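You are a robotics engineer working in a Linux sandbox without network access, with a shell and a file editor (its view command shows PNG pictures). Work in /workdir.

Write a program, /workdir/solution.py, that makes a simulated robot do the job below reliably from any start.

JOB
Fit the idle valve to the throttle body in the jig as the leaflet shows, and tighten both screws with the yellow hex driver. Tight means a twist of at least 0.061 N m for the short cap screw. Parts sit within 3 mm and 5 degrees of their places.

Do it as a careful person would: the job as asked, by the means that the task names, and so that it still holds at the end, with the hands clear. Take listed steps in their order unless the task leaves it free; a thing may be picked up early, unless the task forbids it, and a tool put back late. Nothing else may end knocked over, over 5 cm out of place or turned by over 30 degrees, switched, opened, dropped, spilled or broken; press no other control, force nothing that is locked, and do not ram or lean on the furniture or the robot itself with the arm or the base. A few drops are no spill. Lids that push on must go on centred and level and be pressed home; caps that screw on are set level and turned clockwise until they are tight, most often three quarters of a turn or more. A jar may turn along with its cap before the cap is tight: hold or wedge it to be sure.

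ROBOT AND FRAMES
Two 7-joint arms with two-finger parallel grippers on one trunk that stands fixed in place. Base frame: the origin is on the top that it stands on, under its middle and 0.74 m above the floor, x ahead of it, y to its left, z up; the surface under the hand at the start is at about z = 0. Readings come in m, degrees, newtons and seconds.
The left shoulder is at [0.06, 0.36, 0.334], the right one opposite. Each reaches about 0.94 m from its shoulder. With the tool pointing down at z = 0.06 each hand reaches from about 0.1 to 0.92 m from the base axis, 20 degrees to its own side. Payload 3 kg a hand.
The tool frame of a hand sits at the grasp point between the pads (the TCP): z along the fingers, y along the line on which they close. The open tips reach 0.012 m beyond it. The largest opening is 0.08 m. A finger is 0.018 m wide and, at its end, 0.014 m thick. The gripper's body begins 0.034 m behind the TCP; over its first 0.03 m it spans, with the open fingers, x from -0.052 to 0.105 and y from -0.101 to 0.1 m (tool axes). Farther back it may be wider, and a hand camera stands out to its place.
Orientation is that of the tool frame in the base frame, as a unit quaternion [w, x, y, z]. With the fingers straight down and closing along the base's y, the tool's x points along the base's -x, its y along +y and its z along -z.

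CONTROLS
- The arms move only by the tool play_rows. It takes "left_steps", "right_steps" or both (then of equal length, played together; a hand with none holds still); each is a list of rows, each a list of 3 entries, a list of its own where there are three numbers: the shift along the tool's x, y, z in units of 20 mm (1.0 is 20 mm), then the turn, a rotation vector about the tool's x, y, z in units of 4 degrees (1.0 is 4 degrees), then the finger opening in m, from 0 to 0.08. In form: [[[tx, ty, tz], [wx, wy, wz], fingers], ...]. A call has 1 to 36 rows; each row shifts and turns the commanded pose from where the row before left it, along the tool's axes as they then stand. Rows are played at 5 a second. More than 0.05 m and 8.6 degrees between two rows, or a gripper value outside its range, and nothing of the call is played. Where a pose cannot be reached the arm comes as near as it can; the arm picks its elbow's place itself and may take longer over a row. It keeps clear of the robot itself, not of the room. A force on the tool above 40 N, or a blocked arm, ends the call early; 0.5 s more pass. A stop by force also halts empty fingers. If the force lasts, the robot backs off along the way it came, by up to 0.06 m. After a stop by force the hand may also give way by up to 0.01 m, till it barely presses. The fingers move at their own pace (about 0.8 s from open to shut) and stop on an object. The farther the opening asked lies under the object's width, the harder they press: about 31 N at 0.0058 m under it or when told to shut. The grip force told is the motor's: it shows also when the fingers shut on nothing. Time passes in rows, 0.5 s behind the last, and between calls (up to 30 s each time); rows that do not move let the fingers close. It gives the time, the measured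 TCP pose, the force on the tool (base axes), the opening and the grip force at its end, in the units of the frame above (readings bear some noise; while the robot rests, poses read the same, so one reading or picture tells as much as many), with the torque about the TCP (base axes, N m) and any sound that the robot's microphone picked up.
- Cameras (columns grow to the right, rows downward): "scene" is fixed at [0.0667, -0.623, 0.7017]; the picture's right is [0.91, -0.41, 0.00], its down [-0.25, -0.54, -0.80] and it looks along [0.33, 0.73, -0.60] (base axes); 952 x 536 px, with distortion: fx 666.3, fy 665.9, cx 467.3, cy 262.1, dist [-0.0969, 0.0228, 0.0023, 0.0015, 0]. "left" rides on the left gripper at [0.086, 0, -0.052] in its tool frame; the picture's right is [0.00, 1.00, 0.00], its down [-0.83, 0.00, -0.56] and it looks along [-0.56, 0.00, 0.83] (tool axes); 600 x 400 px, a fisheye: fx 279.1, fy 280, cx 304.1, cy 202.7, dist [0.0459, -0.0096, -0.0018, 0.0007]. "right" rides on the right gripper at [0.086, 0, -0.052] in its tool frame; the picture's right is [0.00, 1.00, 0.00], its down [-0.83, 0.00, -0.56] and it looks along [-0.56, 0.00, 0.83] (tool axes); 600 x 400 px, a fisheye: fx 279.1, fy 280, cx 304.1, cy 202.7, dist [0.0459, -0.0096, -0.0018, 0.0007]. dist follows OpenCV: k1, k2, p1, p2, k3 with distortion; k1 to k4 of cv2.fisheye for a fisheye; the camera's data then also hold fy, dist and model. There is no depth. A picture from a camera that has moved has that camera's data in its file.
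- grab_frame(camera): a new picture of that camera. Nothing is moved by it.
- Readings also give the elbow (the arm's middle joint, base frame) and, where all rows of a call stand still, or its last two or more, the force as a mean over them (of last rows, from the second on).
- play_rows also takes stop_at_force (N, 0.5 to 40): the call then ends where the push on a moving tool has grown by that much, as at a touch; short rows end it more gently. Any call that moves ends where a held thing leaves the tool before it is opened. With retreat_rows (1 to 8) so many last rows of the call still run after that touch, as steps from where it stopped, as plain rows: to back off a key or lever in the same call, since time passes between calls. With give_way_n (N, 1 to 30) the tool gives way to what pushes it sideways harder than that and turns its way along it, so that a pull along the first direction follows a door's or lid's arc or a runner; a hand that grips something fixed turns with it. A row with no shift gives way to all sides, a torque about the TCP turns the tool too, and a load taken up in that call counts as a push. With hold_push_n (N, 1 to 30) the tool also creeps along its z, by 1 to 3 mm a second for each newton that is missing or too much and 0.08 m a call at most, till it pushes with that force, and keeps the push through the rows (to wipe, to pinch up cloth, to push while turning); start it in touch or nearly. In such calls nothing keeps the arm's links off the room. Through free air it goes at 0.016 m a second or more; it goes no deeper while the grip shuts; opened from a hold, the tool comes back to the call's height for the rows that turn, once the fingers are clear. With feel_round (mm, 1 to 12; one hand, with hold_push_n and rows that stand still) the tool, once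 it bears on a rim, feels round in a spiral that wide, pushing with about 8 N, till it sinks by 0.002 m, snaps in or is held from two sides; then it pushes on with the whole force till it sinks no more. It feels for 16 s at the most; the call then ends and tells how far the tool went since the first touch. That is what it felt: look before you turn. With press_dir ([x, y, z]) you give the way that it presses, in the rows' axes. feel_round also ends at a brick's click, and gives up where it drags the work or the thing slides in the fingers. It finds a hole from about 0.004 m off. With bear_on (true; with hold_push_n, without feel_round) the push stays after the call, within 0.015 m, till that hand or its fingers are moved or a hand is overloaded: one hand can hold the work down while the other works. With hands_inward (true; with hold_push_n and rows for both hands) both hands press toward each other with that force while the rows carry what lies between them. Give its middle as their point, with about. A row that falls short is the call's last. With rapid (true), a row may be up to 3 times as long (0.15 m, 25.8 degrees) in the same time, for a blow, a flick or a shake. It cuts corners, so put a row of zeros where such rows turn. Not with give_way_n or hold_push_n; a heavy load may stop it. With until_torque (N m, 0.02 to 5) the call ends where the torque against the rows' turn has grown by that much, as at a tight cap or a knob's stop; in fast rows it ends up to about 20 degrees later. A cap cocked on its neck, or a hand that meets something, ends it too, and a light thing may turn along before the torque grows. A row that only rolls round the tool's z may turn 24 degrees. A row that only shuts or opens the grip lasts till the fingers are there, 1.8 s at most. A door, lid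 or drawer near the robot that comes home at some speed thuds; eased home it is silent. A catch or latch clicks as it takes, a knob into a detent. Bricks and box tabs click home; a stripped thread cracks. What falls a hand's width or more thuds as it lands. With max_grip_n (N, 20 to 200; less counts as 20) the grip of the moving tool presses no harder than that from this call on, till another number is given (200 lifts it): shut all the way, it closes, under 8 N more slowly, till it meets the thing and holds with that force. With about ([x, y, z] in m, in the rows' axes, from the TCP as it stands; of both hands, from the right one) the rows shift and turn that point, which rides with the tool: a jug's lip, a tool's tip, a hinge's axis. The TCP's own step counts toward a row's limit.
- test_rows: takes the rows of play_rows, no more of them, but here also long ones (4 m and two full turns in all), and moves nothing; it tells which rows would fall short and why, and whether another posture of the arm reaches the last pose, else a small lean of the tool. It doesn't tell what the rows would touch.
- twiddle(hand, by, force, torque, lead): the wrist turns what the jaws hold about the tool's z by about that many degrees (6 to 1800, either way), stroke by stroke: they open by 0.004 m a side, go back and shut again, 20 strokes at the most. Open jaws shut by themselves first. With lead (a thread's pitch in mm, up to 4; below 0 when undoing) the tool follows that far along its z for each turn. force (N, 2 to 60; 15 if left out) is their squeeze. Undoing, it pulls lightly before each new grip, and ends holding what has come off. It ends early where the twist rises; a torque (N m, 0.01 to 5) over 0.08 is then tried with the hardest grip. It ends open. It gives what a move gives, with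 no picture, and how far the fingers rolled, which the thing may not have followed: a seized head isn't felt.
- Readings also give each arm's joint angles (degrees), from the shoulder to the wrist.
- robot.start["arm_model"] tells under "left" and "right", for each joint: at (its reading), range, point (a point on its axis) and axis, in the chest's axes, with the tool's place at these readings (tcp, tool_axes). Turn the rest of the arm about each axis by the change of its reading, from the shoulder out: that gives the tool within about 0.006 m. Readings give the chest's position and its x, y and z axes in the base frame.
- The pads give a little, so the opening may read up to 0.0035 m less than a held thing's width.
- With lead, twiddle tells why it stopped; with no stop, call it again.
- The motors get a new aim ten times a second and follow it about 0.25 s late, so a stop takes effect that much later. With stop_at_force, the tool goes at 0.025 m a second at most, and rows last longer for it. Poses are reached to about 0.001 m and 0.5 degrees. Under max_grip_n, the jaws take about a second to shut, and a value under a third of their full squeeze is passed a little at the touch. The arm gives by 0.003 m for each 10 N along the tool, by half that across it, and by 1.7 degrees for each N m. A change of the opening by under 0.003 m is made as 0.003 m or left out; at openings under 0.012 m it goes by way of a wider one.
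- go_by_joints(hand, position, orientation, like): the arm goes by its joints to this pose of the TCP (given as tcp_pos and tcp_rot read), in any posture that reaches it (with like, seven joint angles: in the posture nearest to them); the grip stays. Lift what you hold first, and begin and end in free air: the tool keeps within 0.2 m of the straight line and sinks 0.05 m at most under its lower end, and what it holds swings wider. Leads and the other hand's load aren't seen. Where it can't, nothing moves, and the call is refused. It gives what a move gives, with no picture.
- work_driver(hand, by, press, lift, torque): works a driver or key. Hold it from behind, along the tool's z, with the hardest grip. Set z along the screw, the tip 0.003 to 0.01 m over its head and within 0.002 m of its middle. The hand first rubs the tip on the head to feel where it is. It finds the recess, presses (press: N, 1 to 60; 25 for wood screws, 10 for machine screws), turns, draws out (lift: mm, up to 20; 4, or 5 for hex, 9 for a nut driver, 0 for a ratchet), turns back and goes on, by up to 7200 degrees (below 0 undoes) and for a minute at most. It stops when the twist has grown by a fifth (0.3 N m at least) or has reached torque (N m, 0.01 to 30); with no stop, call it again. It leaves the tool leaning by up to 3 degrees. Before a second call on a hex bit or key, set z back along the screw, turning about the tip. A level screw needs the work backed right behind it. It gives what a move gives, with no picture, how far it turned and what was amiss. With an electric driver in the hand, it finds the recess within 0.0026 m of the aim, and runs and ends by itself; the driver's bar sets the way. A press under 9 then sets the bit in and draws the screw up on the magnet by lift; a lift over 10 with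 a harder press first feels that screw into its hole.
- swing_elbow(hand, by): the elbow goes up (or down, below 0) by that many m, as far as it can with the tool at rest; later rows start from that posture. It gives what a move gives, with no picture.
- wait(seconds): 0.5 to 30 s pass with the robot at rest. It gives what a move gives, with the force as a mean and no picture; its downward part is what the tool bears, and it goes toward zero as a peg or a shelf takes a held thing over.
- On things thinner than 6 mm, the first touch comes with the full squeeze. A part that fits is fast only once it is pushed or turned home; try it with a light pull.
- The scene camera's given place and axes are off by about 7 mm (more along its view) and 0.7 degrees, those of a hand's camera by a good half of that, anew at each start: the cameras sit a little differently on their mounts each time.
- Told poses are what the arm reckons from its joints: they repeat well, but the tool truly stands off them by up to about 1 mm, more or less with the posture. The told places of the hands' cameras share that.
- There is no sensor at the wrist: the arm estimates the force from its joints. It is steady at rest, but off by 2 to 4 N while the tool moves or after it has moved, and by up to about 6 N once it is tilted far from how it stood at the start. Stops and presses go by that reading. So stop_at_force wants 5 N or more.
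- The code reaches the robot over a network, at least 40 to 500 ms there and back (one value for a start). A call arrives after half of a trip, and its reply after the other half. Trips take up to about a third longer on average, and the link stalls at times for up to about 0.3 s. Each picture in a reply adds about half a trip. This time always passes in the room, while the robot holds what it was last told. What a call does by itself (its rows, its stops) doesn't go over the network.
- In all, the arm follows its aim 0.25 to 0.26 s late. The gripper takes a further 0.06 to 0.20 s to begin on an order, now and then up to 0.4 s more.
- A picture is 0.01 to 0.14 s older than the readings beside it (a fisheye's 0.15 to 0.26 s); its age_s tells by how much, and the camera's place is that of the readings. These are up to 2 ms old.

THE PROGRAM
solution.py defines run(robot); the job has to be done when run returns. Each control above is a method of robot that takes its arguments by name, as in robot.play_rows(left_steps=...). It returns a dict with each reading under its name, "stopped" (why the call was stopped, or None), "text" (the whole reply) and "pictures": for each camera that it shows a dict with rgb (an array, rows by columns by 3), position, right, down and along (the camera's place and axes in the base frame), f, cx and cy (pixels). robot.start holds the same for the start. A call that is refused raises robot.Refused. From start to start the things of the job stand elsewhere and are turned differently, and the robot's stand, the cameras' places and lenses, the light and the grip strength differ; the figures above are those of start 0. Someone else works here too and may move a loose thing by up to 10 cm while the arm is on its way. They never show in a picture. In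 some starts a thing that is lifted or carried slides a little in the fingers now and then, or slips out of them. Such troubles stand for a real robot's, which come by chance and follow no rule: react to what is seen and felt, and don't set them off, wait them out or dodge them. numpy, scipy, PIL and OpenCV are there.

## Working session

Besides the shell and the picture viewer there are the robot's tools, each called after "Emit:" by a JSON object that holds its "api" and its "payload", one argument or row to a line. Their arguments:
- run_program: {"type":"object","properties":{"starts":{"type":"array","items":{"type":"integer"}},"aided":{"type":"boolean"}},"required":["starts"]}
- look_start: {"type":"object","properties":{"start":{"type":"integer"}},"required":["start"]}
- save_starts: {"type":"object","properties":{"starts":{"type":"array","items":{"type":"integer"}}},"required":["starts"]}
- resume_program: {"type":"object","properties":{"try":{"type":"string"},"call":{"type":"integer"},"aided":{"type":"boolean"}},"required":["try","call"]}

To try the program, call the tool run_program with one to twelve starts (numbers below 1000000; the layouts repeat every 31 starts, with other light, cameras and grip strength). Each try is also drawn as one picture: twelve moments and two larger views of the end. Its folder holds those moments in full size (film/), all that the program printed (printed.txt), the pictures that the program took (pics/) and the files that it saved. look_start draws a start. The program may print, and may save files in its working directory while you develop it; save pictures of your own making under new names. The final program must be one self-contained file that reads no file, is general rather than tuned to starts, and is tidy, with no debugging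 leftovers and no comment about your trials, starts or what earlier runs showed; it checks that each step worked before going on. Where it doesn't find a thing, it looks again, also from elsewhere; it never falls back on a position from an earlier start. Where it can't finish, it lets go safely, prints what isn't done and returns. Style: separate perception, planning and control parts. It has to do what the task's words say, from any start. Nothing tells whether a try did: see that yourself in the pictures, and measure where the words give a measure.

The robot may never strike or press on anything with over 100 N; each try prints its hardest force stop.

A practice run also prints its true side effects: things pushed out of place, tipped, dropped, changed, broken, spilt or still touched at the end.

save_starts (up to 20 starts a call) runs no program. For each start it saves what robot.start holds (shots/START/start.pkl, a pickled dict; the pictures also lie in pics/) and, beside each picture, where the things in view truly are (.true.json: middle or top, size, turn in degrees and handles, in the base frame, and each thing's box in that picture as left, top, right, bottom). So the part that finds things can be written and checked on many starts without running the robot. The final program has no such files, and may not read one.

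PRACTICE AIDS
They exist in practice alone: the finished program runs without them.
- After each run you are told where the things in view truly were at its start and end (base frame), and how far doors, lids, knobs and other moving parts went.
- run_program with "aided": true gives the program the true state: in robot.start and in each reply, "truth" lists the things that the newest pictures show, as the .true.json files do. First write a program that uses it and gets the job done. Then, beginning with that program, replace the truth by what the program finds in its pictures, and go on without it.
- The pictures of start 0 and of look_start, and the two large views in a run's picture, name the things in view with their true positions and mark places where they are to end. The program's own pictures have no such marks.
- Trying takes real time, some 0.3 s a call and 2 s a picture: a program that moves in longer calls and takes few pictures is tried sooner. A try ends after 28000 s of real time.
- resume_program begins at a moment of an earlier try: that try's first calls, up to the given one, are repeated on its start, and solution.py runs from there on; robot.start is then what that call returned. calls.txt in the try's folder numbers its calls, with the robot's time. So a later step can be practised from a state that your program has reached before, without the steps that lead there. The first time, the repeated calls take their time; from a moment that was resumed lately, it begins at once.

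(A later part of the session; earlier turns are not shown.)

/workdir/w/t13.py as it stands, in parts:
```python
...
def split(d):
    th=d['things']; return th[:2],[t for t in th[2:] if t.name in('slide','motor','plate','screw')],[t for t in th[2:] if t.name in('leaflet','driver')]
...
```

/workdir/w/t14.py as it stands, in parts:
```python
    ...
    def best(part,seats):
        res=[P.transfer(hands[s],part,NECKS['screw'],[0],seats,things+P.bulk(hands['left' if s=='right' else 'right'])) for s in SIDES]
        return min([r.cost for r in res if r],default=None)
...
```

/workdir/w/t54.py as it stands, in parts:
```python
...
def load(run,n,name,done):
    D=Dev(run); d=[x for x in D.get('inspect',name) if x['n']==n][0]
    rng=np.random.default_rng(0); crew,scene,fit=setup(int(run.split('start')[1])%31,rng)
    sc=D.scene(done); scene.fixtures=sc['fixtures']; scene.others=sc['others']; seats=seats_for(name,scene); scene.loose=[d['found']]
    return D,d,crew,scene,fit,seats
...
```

Emit:
{"api": "run_program", "payload": {
  "starts": [88,89,90,91,93,94,95,96,97,98,103,111]
}}

```text
start 88: the program ran to its end; ended at 1556 s after 737 calls; force stops 0; side effects: none; picture: runs/085_start88/film.png
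truly, at the start (base frame, m): valve slide middle [0.291, 0.034, 0.008], turned 49.0 degrees; retaining plate middle [0.29, 0.125, 0.016], turned -90.0 degrees; short cap screw middle [0.451, -0.027, 0.003], turned 88.0 degrees; short cap screw middle [0.388, -0.006, 0.015], turned -57.0 degrees; idle valve leaflet middle [0.651, -0.081, 0.133], turned -94.0 degrees; small hex driver middle [0.4, -0.335, 0.08], turned -90.0 degrees
truly, at the end (base frame, m): stepper motor middle [0.36, -0.075, 0.117], turned 52.0 degrees; retaining plate middle [0.36, -0.075, 0.107], turned -90.0 degrees
Done: finding the jig.
Done: fitting the slide.
Looking for the motor again.
Moving the motor to the open table first.
Done: fitting the motor.
Setback with the plate: it slipped out of the fingers
Looking for the plate again.
Done: fitting the plate.
Moving the screw to the open table first.
Done: putting in the screws.
A screw is tight: it bears 0.46 N m.
A screw is tight: it bears 0.47 N m.
Done: tightening the screws.
Done: putting the driver back.
A screw's head is seen on the plate, to within 0.4 mm.
A screw's head is seen on the plate, to within 0.3 mm.
Done: checking the screws.

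start 89: the program ran to its end; ended at 1036 s after 533 calls; force stops 0; side effects: none; picture: runs/085_start89/film.png
truly, at the start (base frame, m): valve slide middle [0.272, 0.068, 0.012], turned 54.0 degrees; stepper motor middle [0.404, -0.178, 0.03], turned -130.0 degrees; retaining plate middle [0.29, 0.125, 0.016], turned -90.0 degrees; short cap screw middle [0.204, -0.016, 0.003], turned 59.0 degrees; short cap screw middle [0.404, -0.254, 0.003], turned 74.0 degrees; small hex driver middle [0.4, -0.335, 0.08], turned -90.0 degrees; idle valve leaflet middle [0.65, -0.107, 0.133], turned -97.0 degrees
truly, at the end (base frame, m): stepper motor middle [0.36, -0.075, 0.117], turned -116.0 degrees; retaining plate middle [0.36, -0.075, 0.107], turned -90.0 degrees; short cap screw middle [0.36, -0.099, 0.104], turned -156.0 degrees
Done: finding the jig.
Done: fitting the slide.
Done: fitting the motor.
Done: fitting the plate.
Moving the screw to the open table first.
Done: putting in the screws.
A screw is tight: it bears 0.46 N m.
A screw is tight: it bears 0.36 N m.
Done: tightening the screws.
Done: putting the driver back.
A screw's head is seen on the plate, to within 0.5 mm.
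A screw's head is seen on the plate, to within 0.3 mm.
Done: checking the screws.

start 90: the program ran to its end; ended at 1516 s after 798 calls; force stops 0; side effects: none; picture: runs/085_start90/film.png
truly, at the start (base frame, m): valve slide middle [0.338, -0.062, 0.024], turned 84.0 degrees; stepper motor middle [0.432, 0.252, 0.03], turned 38.0 degrees; retaining plate middle [0.29, 0.075, 0.016], turned -90.0 degrees; short cap screw middle [0.268, 0.003, 0.003], turned 57.0 degrees; short cap screw middle [0.383, -0.017, 0.003], turned -172.0 degrees; idle valve leaflet middle [0.549, -0.046, 0.133], turned -91.0 degrees; small hex driver middle [0.4, -0.385, 0.08], turned -90.0 degrees
truly, at the end (base frame, m): stepper motor middle [0.36, -0.125, 0.117], turned 25.0 degrees; retaining plate middle [0.36, -0.125, 0.107], turned -89.0 degrees; small hex driver middle [0.4, -0.385, 0.08], turned -89.0 degrees
Done: finding the jig.
Done: fitting the slide.
Done: fitting the motor.
Done: fitting the plate.
Moving the screw to the open table first.
Setback with the screw: it slipped out of the fingers
Looking for the screw again.
Setback with the screw: the screw was not found
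Looking for the screw again.
Setback with the screw: the screw was not found
Looking for the screw again.
Moving the screw to the open table first.
Done: putting in the screws.
A screw is tight: it bears 0.51 N m.
A screw is tight: it bears 0.36 N m.
Done: tightening the screws.
Done: putting the driver back.
A screw's head is seen on the plate, to within 0.6 mm.
A screw's head is seen on the plate, to within 0.4 mm.
Done: checking the screws.

start 91: the program ran to its end; ended at 1437 s after 725 calls; force stops 0; side effects: none; picture: runs/085_start91/film.png
truly, at the start (base frame, m): valve slide middle [0.376, 0.092, 0.012], turned -117.0 degrees; stepper motor middle [0.444, -0.175, 0.03], turned 92.0 degrees; retaining plate middle [0.29, -0.025, 0.016], turned -90.0 degrees; short cap screw middle [0.398, -0.113, 0.003], turned 109.0 degrees; short cap screw middle [0.275, -0.147, 0.003], turned 161.0 degrees; small hex driver middle [0.4, -0.485, 0.08], turned -90.0 degrees; idle valve leaflet middle [0.638, -0.26, 0.133], turned -97.0 degrees
truly, at the end (base frame, m): stepper motor middle [0.36, -0.225, 0.117], turned 64.0 degrees; retaining plate middle [0.36, -0.225, 0.107], turned -91.0 degrees; small hex driver middle [0.4, -0.485, 0.08], turned -89.0 degrees
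Done: finding the jig.
Done: fitting the slide.
Done: fitting the motor.
Setback with the plate: it slipped out of the fingers
Looking for the plate again.
Done: fitting the plate.
Moving the screw to the open table first.
Setback with the screw: it slipped out of the fingers
Moving the screw to the open table first.
Looking for the screw again.
Done: putting in the screws.
A screw is tight: it bears 0.54 N m.
A screw is tight: it bears 0.46 N m.
Done: tightening the screws.
Done: putting the driver back.
A screw's head is seen on the plate, to within 0.6 mm.
A screw's head is seen on the plate, to within 0.8 mm.
Done: checking the screws.

start 93: the program ran to its end; ended at 1805 s after 893 calls; force stops 0; side effects: none; picture: runs/085_start93/film.png
truly, at the start (base frame, m): valve slide middle [0.403, -0.025, 0.012], turned -92.0 degrees; stepper motor middle [0.405, 0.032, 0.03], turned 155.0 degrees; retaining plate middle [0.24, 0.125, 0.016], turned -90.0 degrees; short cap screw middle [0.445, -0.103, 0.003], turned -16.0 degrees; short cap screw middle [0.178, -0.141, 0.003], turned -56.0 degrees; small hex driver middle [0.35, -0.335, 0.08], turned -90.0 degrees; idle valve leaflet middle [0.586, 0.031, 0.133], turned -85.0 degrees
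truly, at the end (base frame, m): stepper motor middle [0.31, -0.075, 0.117], turned 144.0 degrees; retaining plate middle [0.31, -0.075, 0.107], turned -90.0 degrees; short cap screw middle [0.31, -0.099, 0.104], turned 50.0 degrees
Done: finding the jig.
Done: fitting the slide.
Done: fitting the motor.
Setback with the plate: it slipped out of the fingers
Looking for the plate again.
Done: fitting the plate.
Moving the screw to the open table first.
Setback with the screw: it slipped out of the fingers
Looking for the screw again.
Moving the screw to the open table first.
Setback with the screw: it slipped out of the fingers
Looking for the screw again.
Done: putting in the screws.
Setback with the driver: the driver has shifted in the fingers
Setback with the driver: it slipped out of the fingers
A screw is tight: it bears 0.27 N m.
A screw is tight: it bears 0.55 N m.
Done: tightening the screws.
Done: putting the driver back.
A screw's head is seen on the plate, to within 0.3 mm.
A screw's head is seen on the plate, to within 0.2 mm.
Done: checking the screws.

start 94: the program ran to its end; ended at 1769 s after 932 calls; force stops 0; side effects: none; picture: runs/085_start94/film.png
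truly, at the start (base frame, m): valve slide middle [0.158, 0.021, 0.012], turned 80.0 degrees; stepper motor middle [0.182, 0.089, 0.03], turned -132.0 degrees; retaining plate middle [0.24, 0.175, 0.016], turned -90.0 degrees; short cap screw middle [0.321, -0.167, 0.003], turned 137.0 degrees; short cap screw middle [0.141, -0.103, 0.003], turned 91.0 degrees; idle valve leaflet middle [0.566, -0.028, 0.133], turned -92.0 degrees; small hex driver middle [0.35, -0.285, 0.08], turned -90.0 degrees
truly, at the end (base frame, m): stepper motor middle [0.31, -0.025, 0.117], turned -135.0 degrees; retaining plate middle [0.31, -0.025, 0.107], turned -91.0 degrees; short cap screw middle [0.31, -0.001, 0.104], turned 159.0 degrees; short cap screw middle [0.31, -0.049, 0.104], turned -70.0 degrees
Done: finding the jig.
Setback with the slide: it slipped out of the fingers
Looking for the slide again.
Setback with the slide: it slipped out of the fingers
Looking for the slide again.
Done: fitting the slide.
Done: fitting the motor.
Setback with the plate: it slipped out of the fingers
Looking for the plate again.
Done: fitting the plate.
Setback with the screw: the screw is no longer there
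Moving the screw to the open table first.
Setback with the screw: it slipped out of the fingers
Looking for the screw again.
Moving the screw to the open table first.
Done: putting in the screws.
Setback with the driver: the key did not meet the head
A screw is tight: it bears 0.46 N m.
A screw is tight: it bears 0.36 N m.
Done: tightening the screws.
Done: putting the driver back.
A screw's head is seen on the plate, to within 0.5 mm.
A screw's head is seen on the plate, to within 0.4 mm.
Done: checking the screws.

start 95: the program ran to its end; ended at 1309 s after 652 calls; force stops 0; side effects: none; picture: runs/085_start95/film.png
truly, at the start (base frame, m): valve slide middle [0.246, -0.057, 0.012], turned 110.0 degrees; stepper motor middle [0.165, -0.094, 0.03], turned 148.0 degrees; retaining plate middle [0.29, -0.025, 0.016], turned -90.0 degrees; short cap screw middle [0.385, -0.419, 0.003], turned 116.0 degrees; short cap screw middle [0.325, -0.359, 0.003], turned -93.0 degrees; small hex driver middle [0.4, -0.485, 0.08], turned -90.0 degrees; idle valve leaflet middle [0.553, -0.124, 0.133], turned -96.0 degrees
truly, at the end (base frame, m): stepper motor middle [0.36, -0.225, 0.117], turned 146.0 degrees; retaining plate middle [0.36, -0.225, 0.107], turned -91.0 degrees; small hex driver middle [0.4, -0.485, 0.08], turned -90.0 degrees
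Done: finding the jig.
Done: fitting the slide.
Done: fitting the motor.
Done: fitting the plate.
Moving the screw to the open table first.
Setback with the screw: the screw is no longer there
Moving the screw to the open table first.
Looking for the screw again.
Moving the screw to the open table first.
Done: putting in the screws.
A screw is tight: it bears 0.52 N m.
A screw is tight: it bears 0.52 N m.
Done: tightening the screws.
Done: putting the driver back.
A screw's head is seen on the plate, to within 1.2 mm.
A screw's head is seen on the plate, to within 0.8 mm.
Done: checking the screws.

start 96: the program ran to its end; ended at 1110 s after 601 calls; force stops 0; side effects: none; picture: runs/085_start96/film.png
truly, at the start (base frame, m): valve slide middle [0.317, -0.065, 0.012], turned 53.0 degrees; stepper motor middle [0.406, 0.014, 0.03], turned -17.0 degrees; retaining plate middle [0.24, 0.025, 0.016], turned -90.0 degrees; short cap screw middle [0.363, -0.049, 0.003], turned 134.0 degrees; short cap screw middle [0.205, -0.257, 0.003], turned -68.0 degrees; idle valve leaflet middle [0.558, -0.305, 0.133], turned -96.0 degrees; small hex driver middle [0.35, -0.435, 0.08], turned -90.0 degrees
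truly, at the end (base frame, m): stepper motor middle [0.31, -0.175, 0.117], turned -51.0 degrees; retaining plate middle [0.31, -0.175, 0.107], turned -90.0 degrees; short cap screw middle [0.31, -0.199, 0.104], turned -113.0 degrees; small hex driver middle [0.348, -0.435, 0.08], turned -90.0 degrees
Done: finding the jig.
Done: fitting the slide.
Done: fitting the motor.
Done: fitting the plate.
Moving the screw to the open table first.
Done: putting in the screws.
A screw is tight: it bears 0.62 N m.
A screw is tight: it bears 0.57 N m.
Done: tightening the screws.
Done: putting the driver back.
A screw's head is seen on the plate, to within 0.6 mm.
A screw's head is seen on the plate, to within 0.5 mm.
Done: checking the screws.

start 97: the program ran to its end; ended at 1055 s after 563 calls; force stops 0; side effects: none; picture: runs/085_start97/film.png
truly, at the start (base frame, m): valve slide middle [0.141, -0.079, 0.012], turned -89.0 degrees; stepper motor middle [0.234, -0.129, 0.03], turned -142.0 degrees; retaining plate middle [0.24, 0.025, 0.016], turned -90.0 degrees; short cap screw middle [0.161, -0.213, 0.003], turned 119.0 degrees; short cap screw middle [0.198, -0.068, 0.003], turned 153.0 degrees; small hex driver middle [0.35, -0.435, 0.08], turned -90.0 degrees; idle valve leaflet middle [0.519, -0.114, 0.133], turned -88.0 degrees
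truly, at the end (base frame, m): stepper motor middle [0.31, -0.175, 0.117], turned -124.0 degrees; retaining plate middle [0.31, -0.175, 0.107], turned -90.0 degrees; short cap screw middle [0.31, -0.151, 0.104], turned -37.0 degrees; short cap screw middle [0.31, -0.199, 0.104], turned -136.0 degrees; small hex driver middle [0.35, -0.435, 0.08], turned -88.0 degrees
Done: finding the jig.
Done: fitting the slide.
Done: fitting the motor.
Done: fitting the plate.
Moving the screw to the open table first.
Done: putting in the screws.
A screw is tight: it bears 0.49 N m.
A screw is tight: it bears 0.43 N m.
Done: tightening the screws.
Done: putting the driver back.
A screw's head is seen on the plate, to within 0.5 mm.
A screw's head is seen on the plate, to within 0.6 mm.
Done: checking the screws.

start 98: the program ran to its end; ended at 1555 s after 815 calls; force stops 0; side effects: none; picture: runs/085_start98/film.png
truly, at the start (base frame, m): valve slide middle [0.277, -0.011, 0.024], turned 70.0 degrees; stepper motor middle [0.234, 0.062, 0.013], turned 125.0 degrees; retaining plate middle [0.175, 0.122, 0.016], turned -121.0 degrees; short cap screw middle [0.14, -0.174, 0.003], turned -57.0 degrees; short cap screw middle [0.25, -0.246, 0.003], turned -20.0 degrees; small hex driver middle [0.3, -0.335, 0.08], turned -90.0 degrees; idle valve leaflet middle [0.487, -0.127, 0.133], turned -99.0 degrees
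truly, at the end (base frame, m): stepper motor middle [0.26, -0.075, 0.117], turned 67.0 degrees; retaining plate middle [0.26, -0.075, 0.107], turned 90.0 degrees; short cap screw middle [0.26, -0.099, 0.104], turned -117.0 degrees
Done: finding the jig.
Done: fitting the slide.
Moving the motor to the open table first.
Done: fitting the motor.
Setback with the plate: it slipped out of the fingers
Looking for the plate again.
Moving the plate to the open table first.
Done: fitting the plate.
Moving the screw to the open table first.
Moving the screw to the open table first.
Setback with the screw: it slipped out of the fingers
Looking for the screw again.
Moving the screw to the open table first.
Done: putting in the screws.
A screw is tight: it bears 0.32 N m.
A screw is tight: it bears 0.44 N m.
Done: tightening the screws.
Done: putting the driver back.
A screw's head is seen on the plate, to within 0.7 mm.
A screw's head is seen on the plate, to within 0.2 mm.
Done: checking the screws.

start 103: the program ran to its end; ended at 1075 s after 553 calls; force stops 0; side effects: none; picture: runs/085_start103/film.png
truly, at the start (base frame, m): valve slide middle [0.266, -0.182, 0.012], turned -178.0 degrees; stepper motor middle [0.312, 0.083, 0.03], turned -28.0 degrees; retaining plate middle [0.292, -0.03, 0.016], turned -84.0 degrees; short cap screw middle [0.323, -0.33, 0.003], turned -95.0 degrees; short cap screw middle [0.372, -0.394, 0.003], turned 59.0 degrees; small hex driver middle [0.4, -0.485, 0.08], turned -90.0 degrees; idle valve leaflet middle [0.625, -0.285, 0.133], turned -84.0 degrees
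truly, at the end (base frame, m): stepper motor middle [0.36, -0.225, 0.117], turned -114.0 degrees; retaining plate middle [0.36, -0.224, 0.107], turned -90.0 degrees; small hex driver middle [0.402, -0.485, 0.08], turned -90.0 degrees
Done: finding the jig.
Done: fitting the slide.
Done: fitting the motor.
Done: fitting the plate.
Moving the screw to the open table first.
Done: putting in the screws.
A screw is tight: it bears 0.54 N m.
A screw is tight: it bears 0.30 N m.
Done: tightening the screws.
Done: putting the driver back.
A screw's head is seen on the plate, to within 0.6 mm.
A screw's head is seen on the plate, to within 0.6 mm.
Done: checking the screws.

start 111: the program ran to its end; ended at 1770 s after 870 calls; force stops 0; side effects: none; picture: runs/085_start111/film.png
truly, at the start (base frame, m): valve slide middle [0.229, 0.13, 0.012], turned -56.0 degrees; stepper motor middle [0.285, 0.047, 0.03], turned 52.0 degrees; retaining plate middle [0.291, 0.222, 0.016], turned -90.0 degrees; short cap screw middle [0.485, 0.083, 0.003], turned -102.0 degrees; short cap screw middle [0.202, -0.109, 0.003], turned -157.0 degrees; idle valve leaflet middle [0.616, 0.049, 0.133], turned -92.0 degrees; small hex driver middle [0.4, -0.235, 0.08], turned -90.0 degrees
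truly, at the end (base frame, m): stepper motor middle [0.36, 0.025, 0.117], turned 29.0 degrees; retaining plate middle [0.36, 0.025, 0.107], turned -90.0 degrees; short cap screw middle [0.36, 0.001, 0.104], turned -114.0 degrees; short cap screw middle [0.36, 0.049, 0.104], turned 10.0 degrees
Done: finding the jig.
Setback with the slide: the slide is no longer there
Looking for the slide again.
Done: fitting the slide.
Setback with the motor: it slipped out of the fingers
Looking for the motor again.
Moving the motor to the open table first.
Done: fitting the motor.
Setback with the plate: it slipped out of the fingers
Looking for the plate again.
Moving the plate to the open table first.
Done: fitting the plate.
Moving the screw to the open table first.
Done: putting in the screws.
A screw is tight: it bears 0.57 N m.
A screw is tight: it bears 0.31 N m.
Done: tightening the screws.
Done: putting the driver back.
A screw's head is seen on the plate, to within 0.3 mm.
A screw's head is seen on the plate, to within 0.6 mm.
Done: checking the screws.
```

```bash
cd /workdir; cat w/endv.py; cd w; python3 endv.py 085 88:0.36:-0.075 89:0.36:-0.075 90:0.36:-0.125 91:0.36:-0.225 93:0.31:-0.075 94:0.31:-0.025 && cp a.jpg a1.jpg; python3 endv.py 085 95:0.36:-0.225 96:0.31:-0.175 97:0.31:-0.175 98:0.26:-0.075 103:0.36:-0.225 111:0.36:0.025 && cp a.jpg a2.jpg; ls ../runs/085_start88 ../runs/085_start88/film
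```

```text
# endv.py TRY start:x:y ... -> w/a.jpg : the valve in the last two pictures of each run
import sys,glob,json,os,cv2,numpy as np
rows=[]
for a in sys.argv[2:]:
    s,x,y=a.split(':'); p=np.array([float(x),float(y),.112]); tiles=[]
    fs=sorted(glob.glob(f'/workdir/runs/{sys.argv[1]}_start{s}/pics/*t.json'),key=lambda f:int(os.path.basename(f).split('_')[0]))
    best=[]
    for f in fs[-5:]:
        j=json.load(open(f)); R=np.array([j['right'],j['down'],j['along']]); q=R@(p-j['position'])
        th=np.arctan2(np.hypot(*q[:2]),q[2]); k=j['dist']; r=th*(1+k[0]*th**2+k[1]*th**4+k[2]*th**6+k[3]*th**8)
        u=np.array([j['cx'],j['cy']])+j['f']*r*q[:2]/np.hypot(*q[:2])
        if 20<u[0]<580 and 15<u[1]<385 and th<1.05: best.append((f,u,np.linalg.norm(q)))
    for f,u,d in best[-2:]:
        im=cv2.imread(f[:-4]+'png'); r=.05/d*279; k=110/r
        t=cv2.warpAffine(im,np.array([[1/k,0,u[0]-r],[0,1/k,u[1]-r]]),(220,220),flags=cv2.INTER_CUBIC|cv2.WARP_INVERSE_MAP)
        t=(255*(t/255.)**.6).astype(np.uint8); cv2.putText(t,s+' '+os.path.basename(f)[:-9],(3,14),0,.5,(0,255,255)); tiles.append(t)
    rows.append(np.hstack((tiles+[np.zeros((220,220,3),np.uint8)]*2)[:2]))
while len(rows)%3: rows.append(0*rows[0])
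cv2.imwrite('/workdir/w/a.jpg',np.vstack([np.hstack(rows[i:i+3]) for i in range(0,len(rows),3)]))
../runs/085_start88:
calls.txt
film
film.png
pics
printed.txt
solution.py

../runs/085_start88/film:
00_0s.png
01_39s.png
02_119s.png
03_172s.png
04_237s.png
05_327s.png
06_538s.png
07_762s.png
08_948s.png
09_1111s.png
10_1371s.png
11_1556s.png
```

View /workdir/w/a1.jpg

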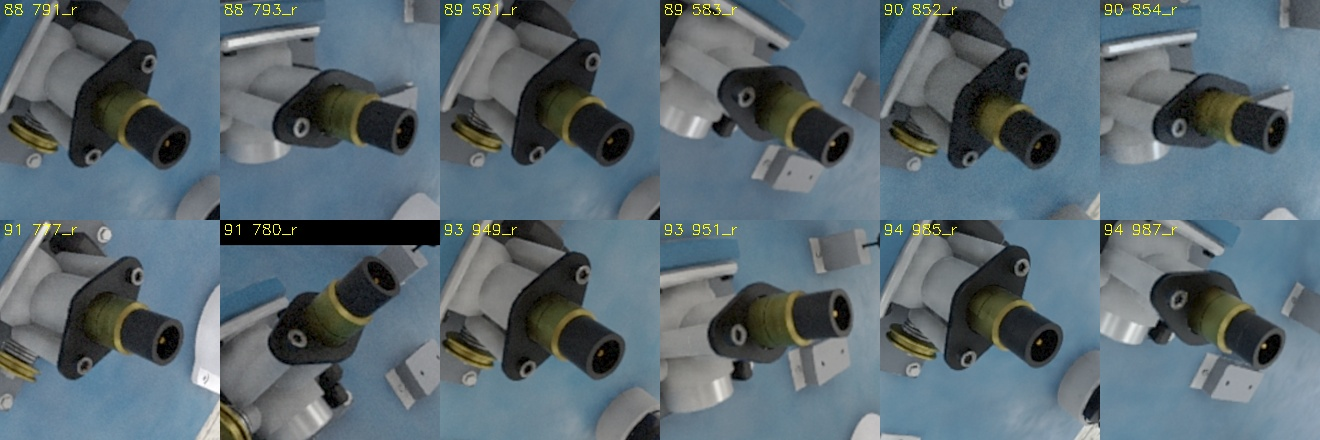

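View /workdir/w/a2.jpg

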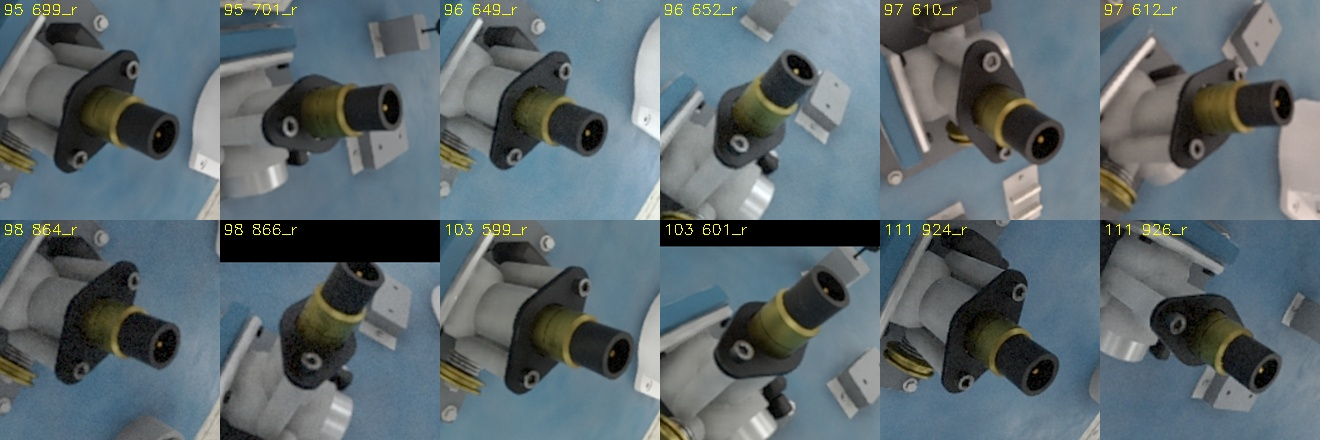

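```bash
cd /workdir/w; cat > endd.py <<'EOF'
# endd.py TRY start:x:y ... -> w/a.jpg : last picture that shows the driver's stand, and the film's last frame
import sys,glob,json,os,cv2,numpy as np
rows=[]
for a in sys.argv[2:]:
    s,x,y=a.split(':'); p=np.array([float(x),float(y),.075]); run=f'/workdir/runs/{sys.argv[1]}_start{s}'
    fs=sorted(glob.glob(run+'/pics/*t.json'),key=lambda f:int(os.path.basename(f).split('_')[0])); best=[]
    for f in fs[-7:]:
        j=json.load(open(f)); R=np.array([j['right'],j['down'],j['along']]); q=R@(p-j['position'])
        th=np.arctan2(np.hypot(*q[:2]),q[2]); k=j['dist']; r=th*(1+k[0]*th**2+k[1]*th**4+k[2]*th**6+k[3]*th**8)
        u=np.array([j['cx'],j['cy']])+j['f']*r*q[:2]/np.hypot(*q[:2])
        if 40<u[0]<560 and 40<u[1]<360 and th<1.05: best.append((th,f,u,np.linalg.norm(q)))
    _,f,u,d=min(best,key=lambda b:b[0]); im=cv2.imread(f[:-4]+'png'); r=.11/d*279; k=125/r
    t=cv2.warpAffine(im,np.array([[1/k,0,u[0]-r],[0,1/k,u[1]-r]]),(250,250),flags=cv2.INTER_CUBIC|cv2.WARP_INVERSE_MAP)
    cv2.putText(t,s+' '+os.path.basename(f)[:-9],(3,14),0,.5,(0,0,255))
    e=cv2.imread(sorted(glob.glob(run+'/film/*.png'))[-1]); rows.append(np.hstack([t,cv2.resize(e,(444,250))]))
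cv2.imwrite('/workdir/w/a.jpg',np.vstack([np.hstack(rows[i:i+2]) for i in range(0,len(rows),2)]))
EOF
python3 endd.py 085 88:0.4:-0.335 89:0.4:-0.335 93:0.35:-0.335 94:0.35:-0.285 98:0.3:-0.335 111:0.4:-0.235
```

```text
(no output)
```

View /workdir/w/a.jpg

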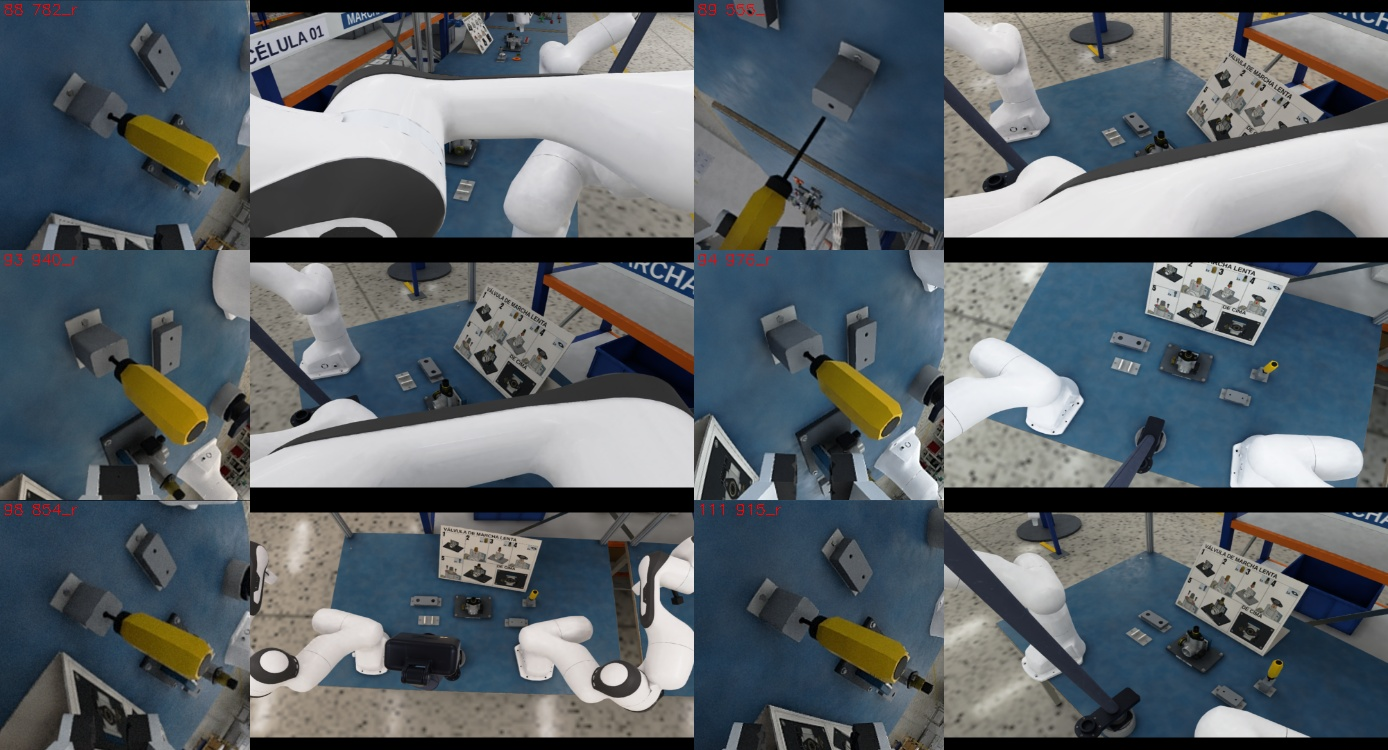

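```bash
cd /workdir; ls runs/085_start89/pics/*.png | sort -V | tail -7; python3 - <<'EOF'
import glob,os,cv2,numpy as np
fs=sorted(glob.glob('/workdir/runs/085_start89/pics/*.png'),key=lambda f:int(os.path.basename(f).split('_')[0]))[-6:-4]
cv2.imwrite('/workdir/w/a.jpg',np.hstack([cv2.imread(f) for f in fs]))
EOF
cmp solution.py runs/085_start111/solution.py && echo same_as_tried; grep -n -i -E "open\(|pickle|imread|imwrite|truth|\bstart [0-9]|trial|debug|todo|run [0-9]" solution.py; sed -n 1,30p solution.py; awk 'length>120' solution.py | wc -l; tail -5 solution.py; grep -c "slipped out" runs/085_*/printed.txt; grep -h "bears" runs/085_*/printed.txt | sort | sed -n '1p;$p'
```

```text
runs/085_start89/pics/555_left.png
runs/085_start89/pics/572_right.png
runs/085_start89/pics/575_right.png
runs/085_start89/pics/577_right.png
runs/085_start89/pics/579_right.png
runs/085_start89/pics/581_right.png
runs/085_start89/pics/583_right.png
same_as_tried
"""Fit the idle valve to the throttle body in the jig and tighten both screws.

The order is the leaflet's: slide, stepper motor, retaining plate, two screws, hex driver.

Parts of the program: geometry, models, perception, planning, control, and the job itself.
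Lengths are in metres (shapes are drawn in millimetres); poses are 4 x 4 matrices.
"""
import contextlib
import copy
import functools
import itertools
from dataclasses import dataclass, replace

import cv2
import numpy as np
from scipy.ndimage import map_coordinates
from scipy.spatial.transform import Rotation

# ======================================================================================
# Geometry
# ======================================================================================

MM = 0.001
X, Y, Z = np.eye(3)


def unit(vector):
    return vector / np.linalg.norm(vector, axis=-1, keepdims=True)


0
        self.crew.park_both()


def run(robot):
    Job(robot).run()
runs/085_start103/printed.txt:0
runs/085_start111/printed.txt:2
runs/085_start88/printed.txt:1
runs/085_start89/printed.txt:0
runs/085_start90/printed.txt:1
runs/085_start91/printed.txt:2
runs/085_start93/printed.txt:4
runs/085_start94/printed.txt:4
runs/085_start95/printed.txt:0
runs/085_start96/printed.txt:0
runs/085_start97/printed.txt:0
runs/085_start98/printed.txt:2
A screw is tight: it bears 0.27 N m.
A screw is tight: it bears 0.62 N m.
```

View /workdir/w/a.jpg

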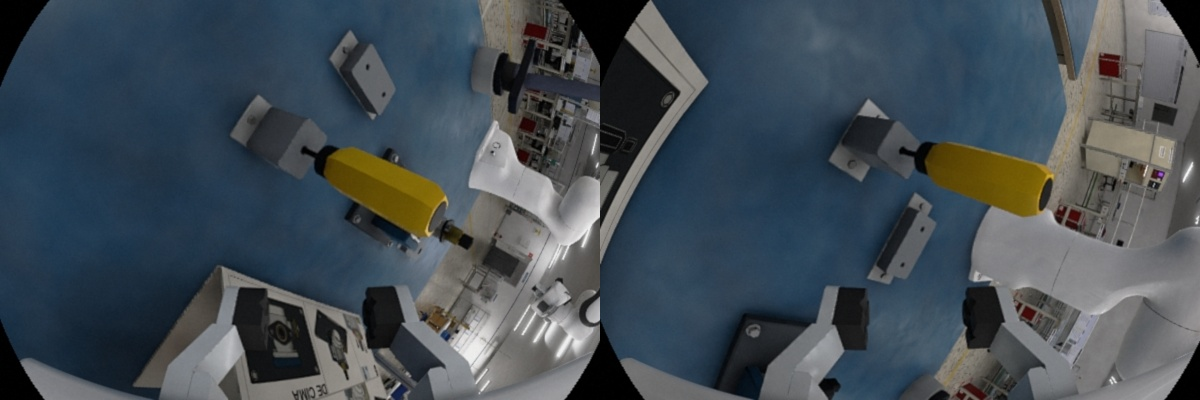

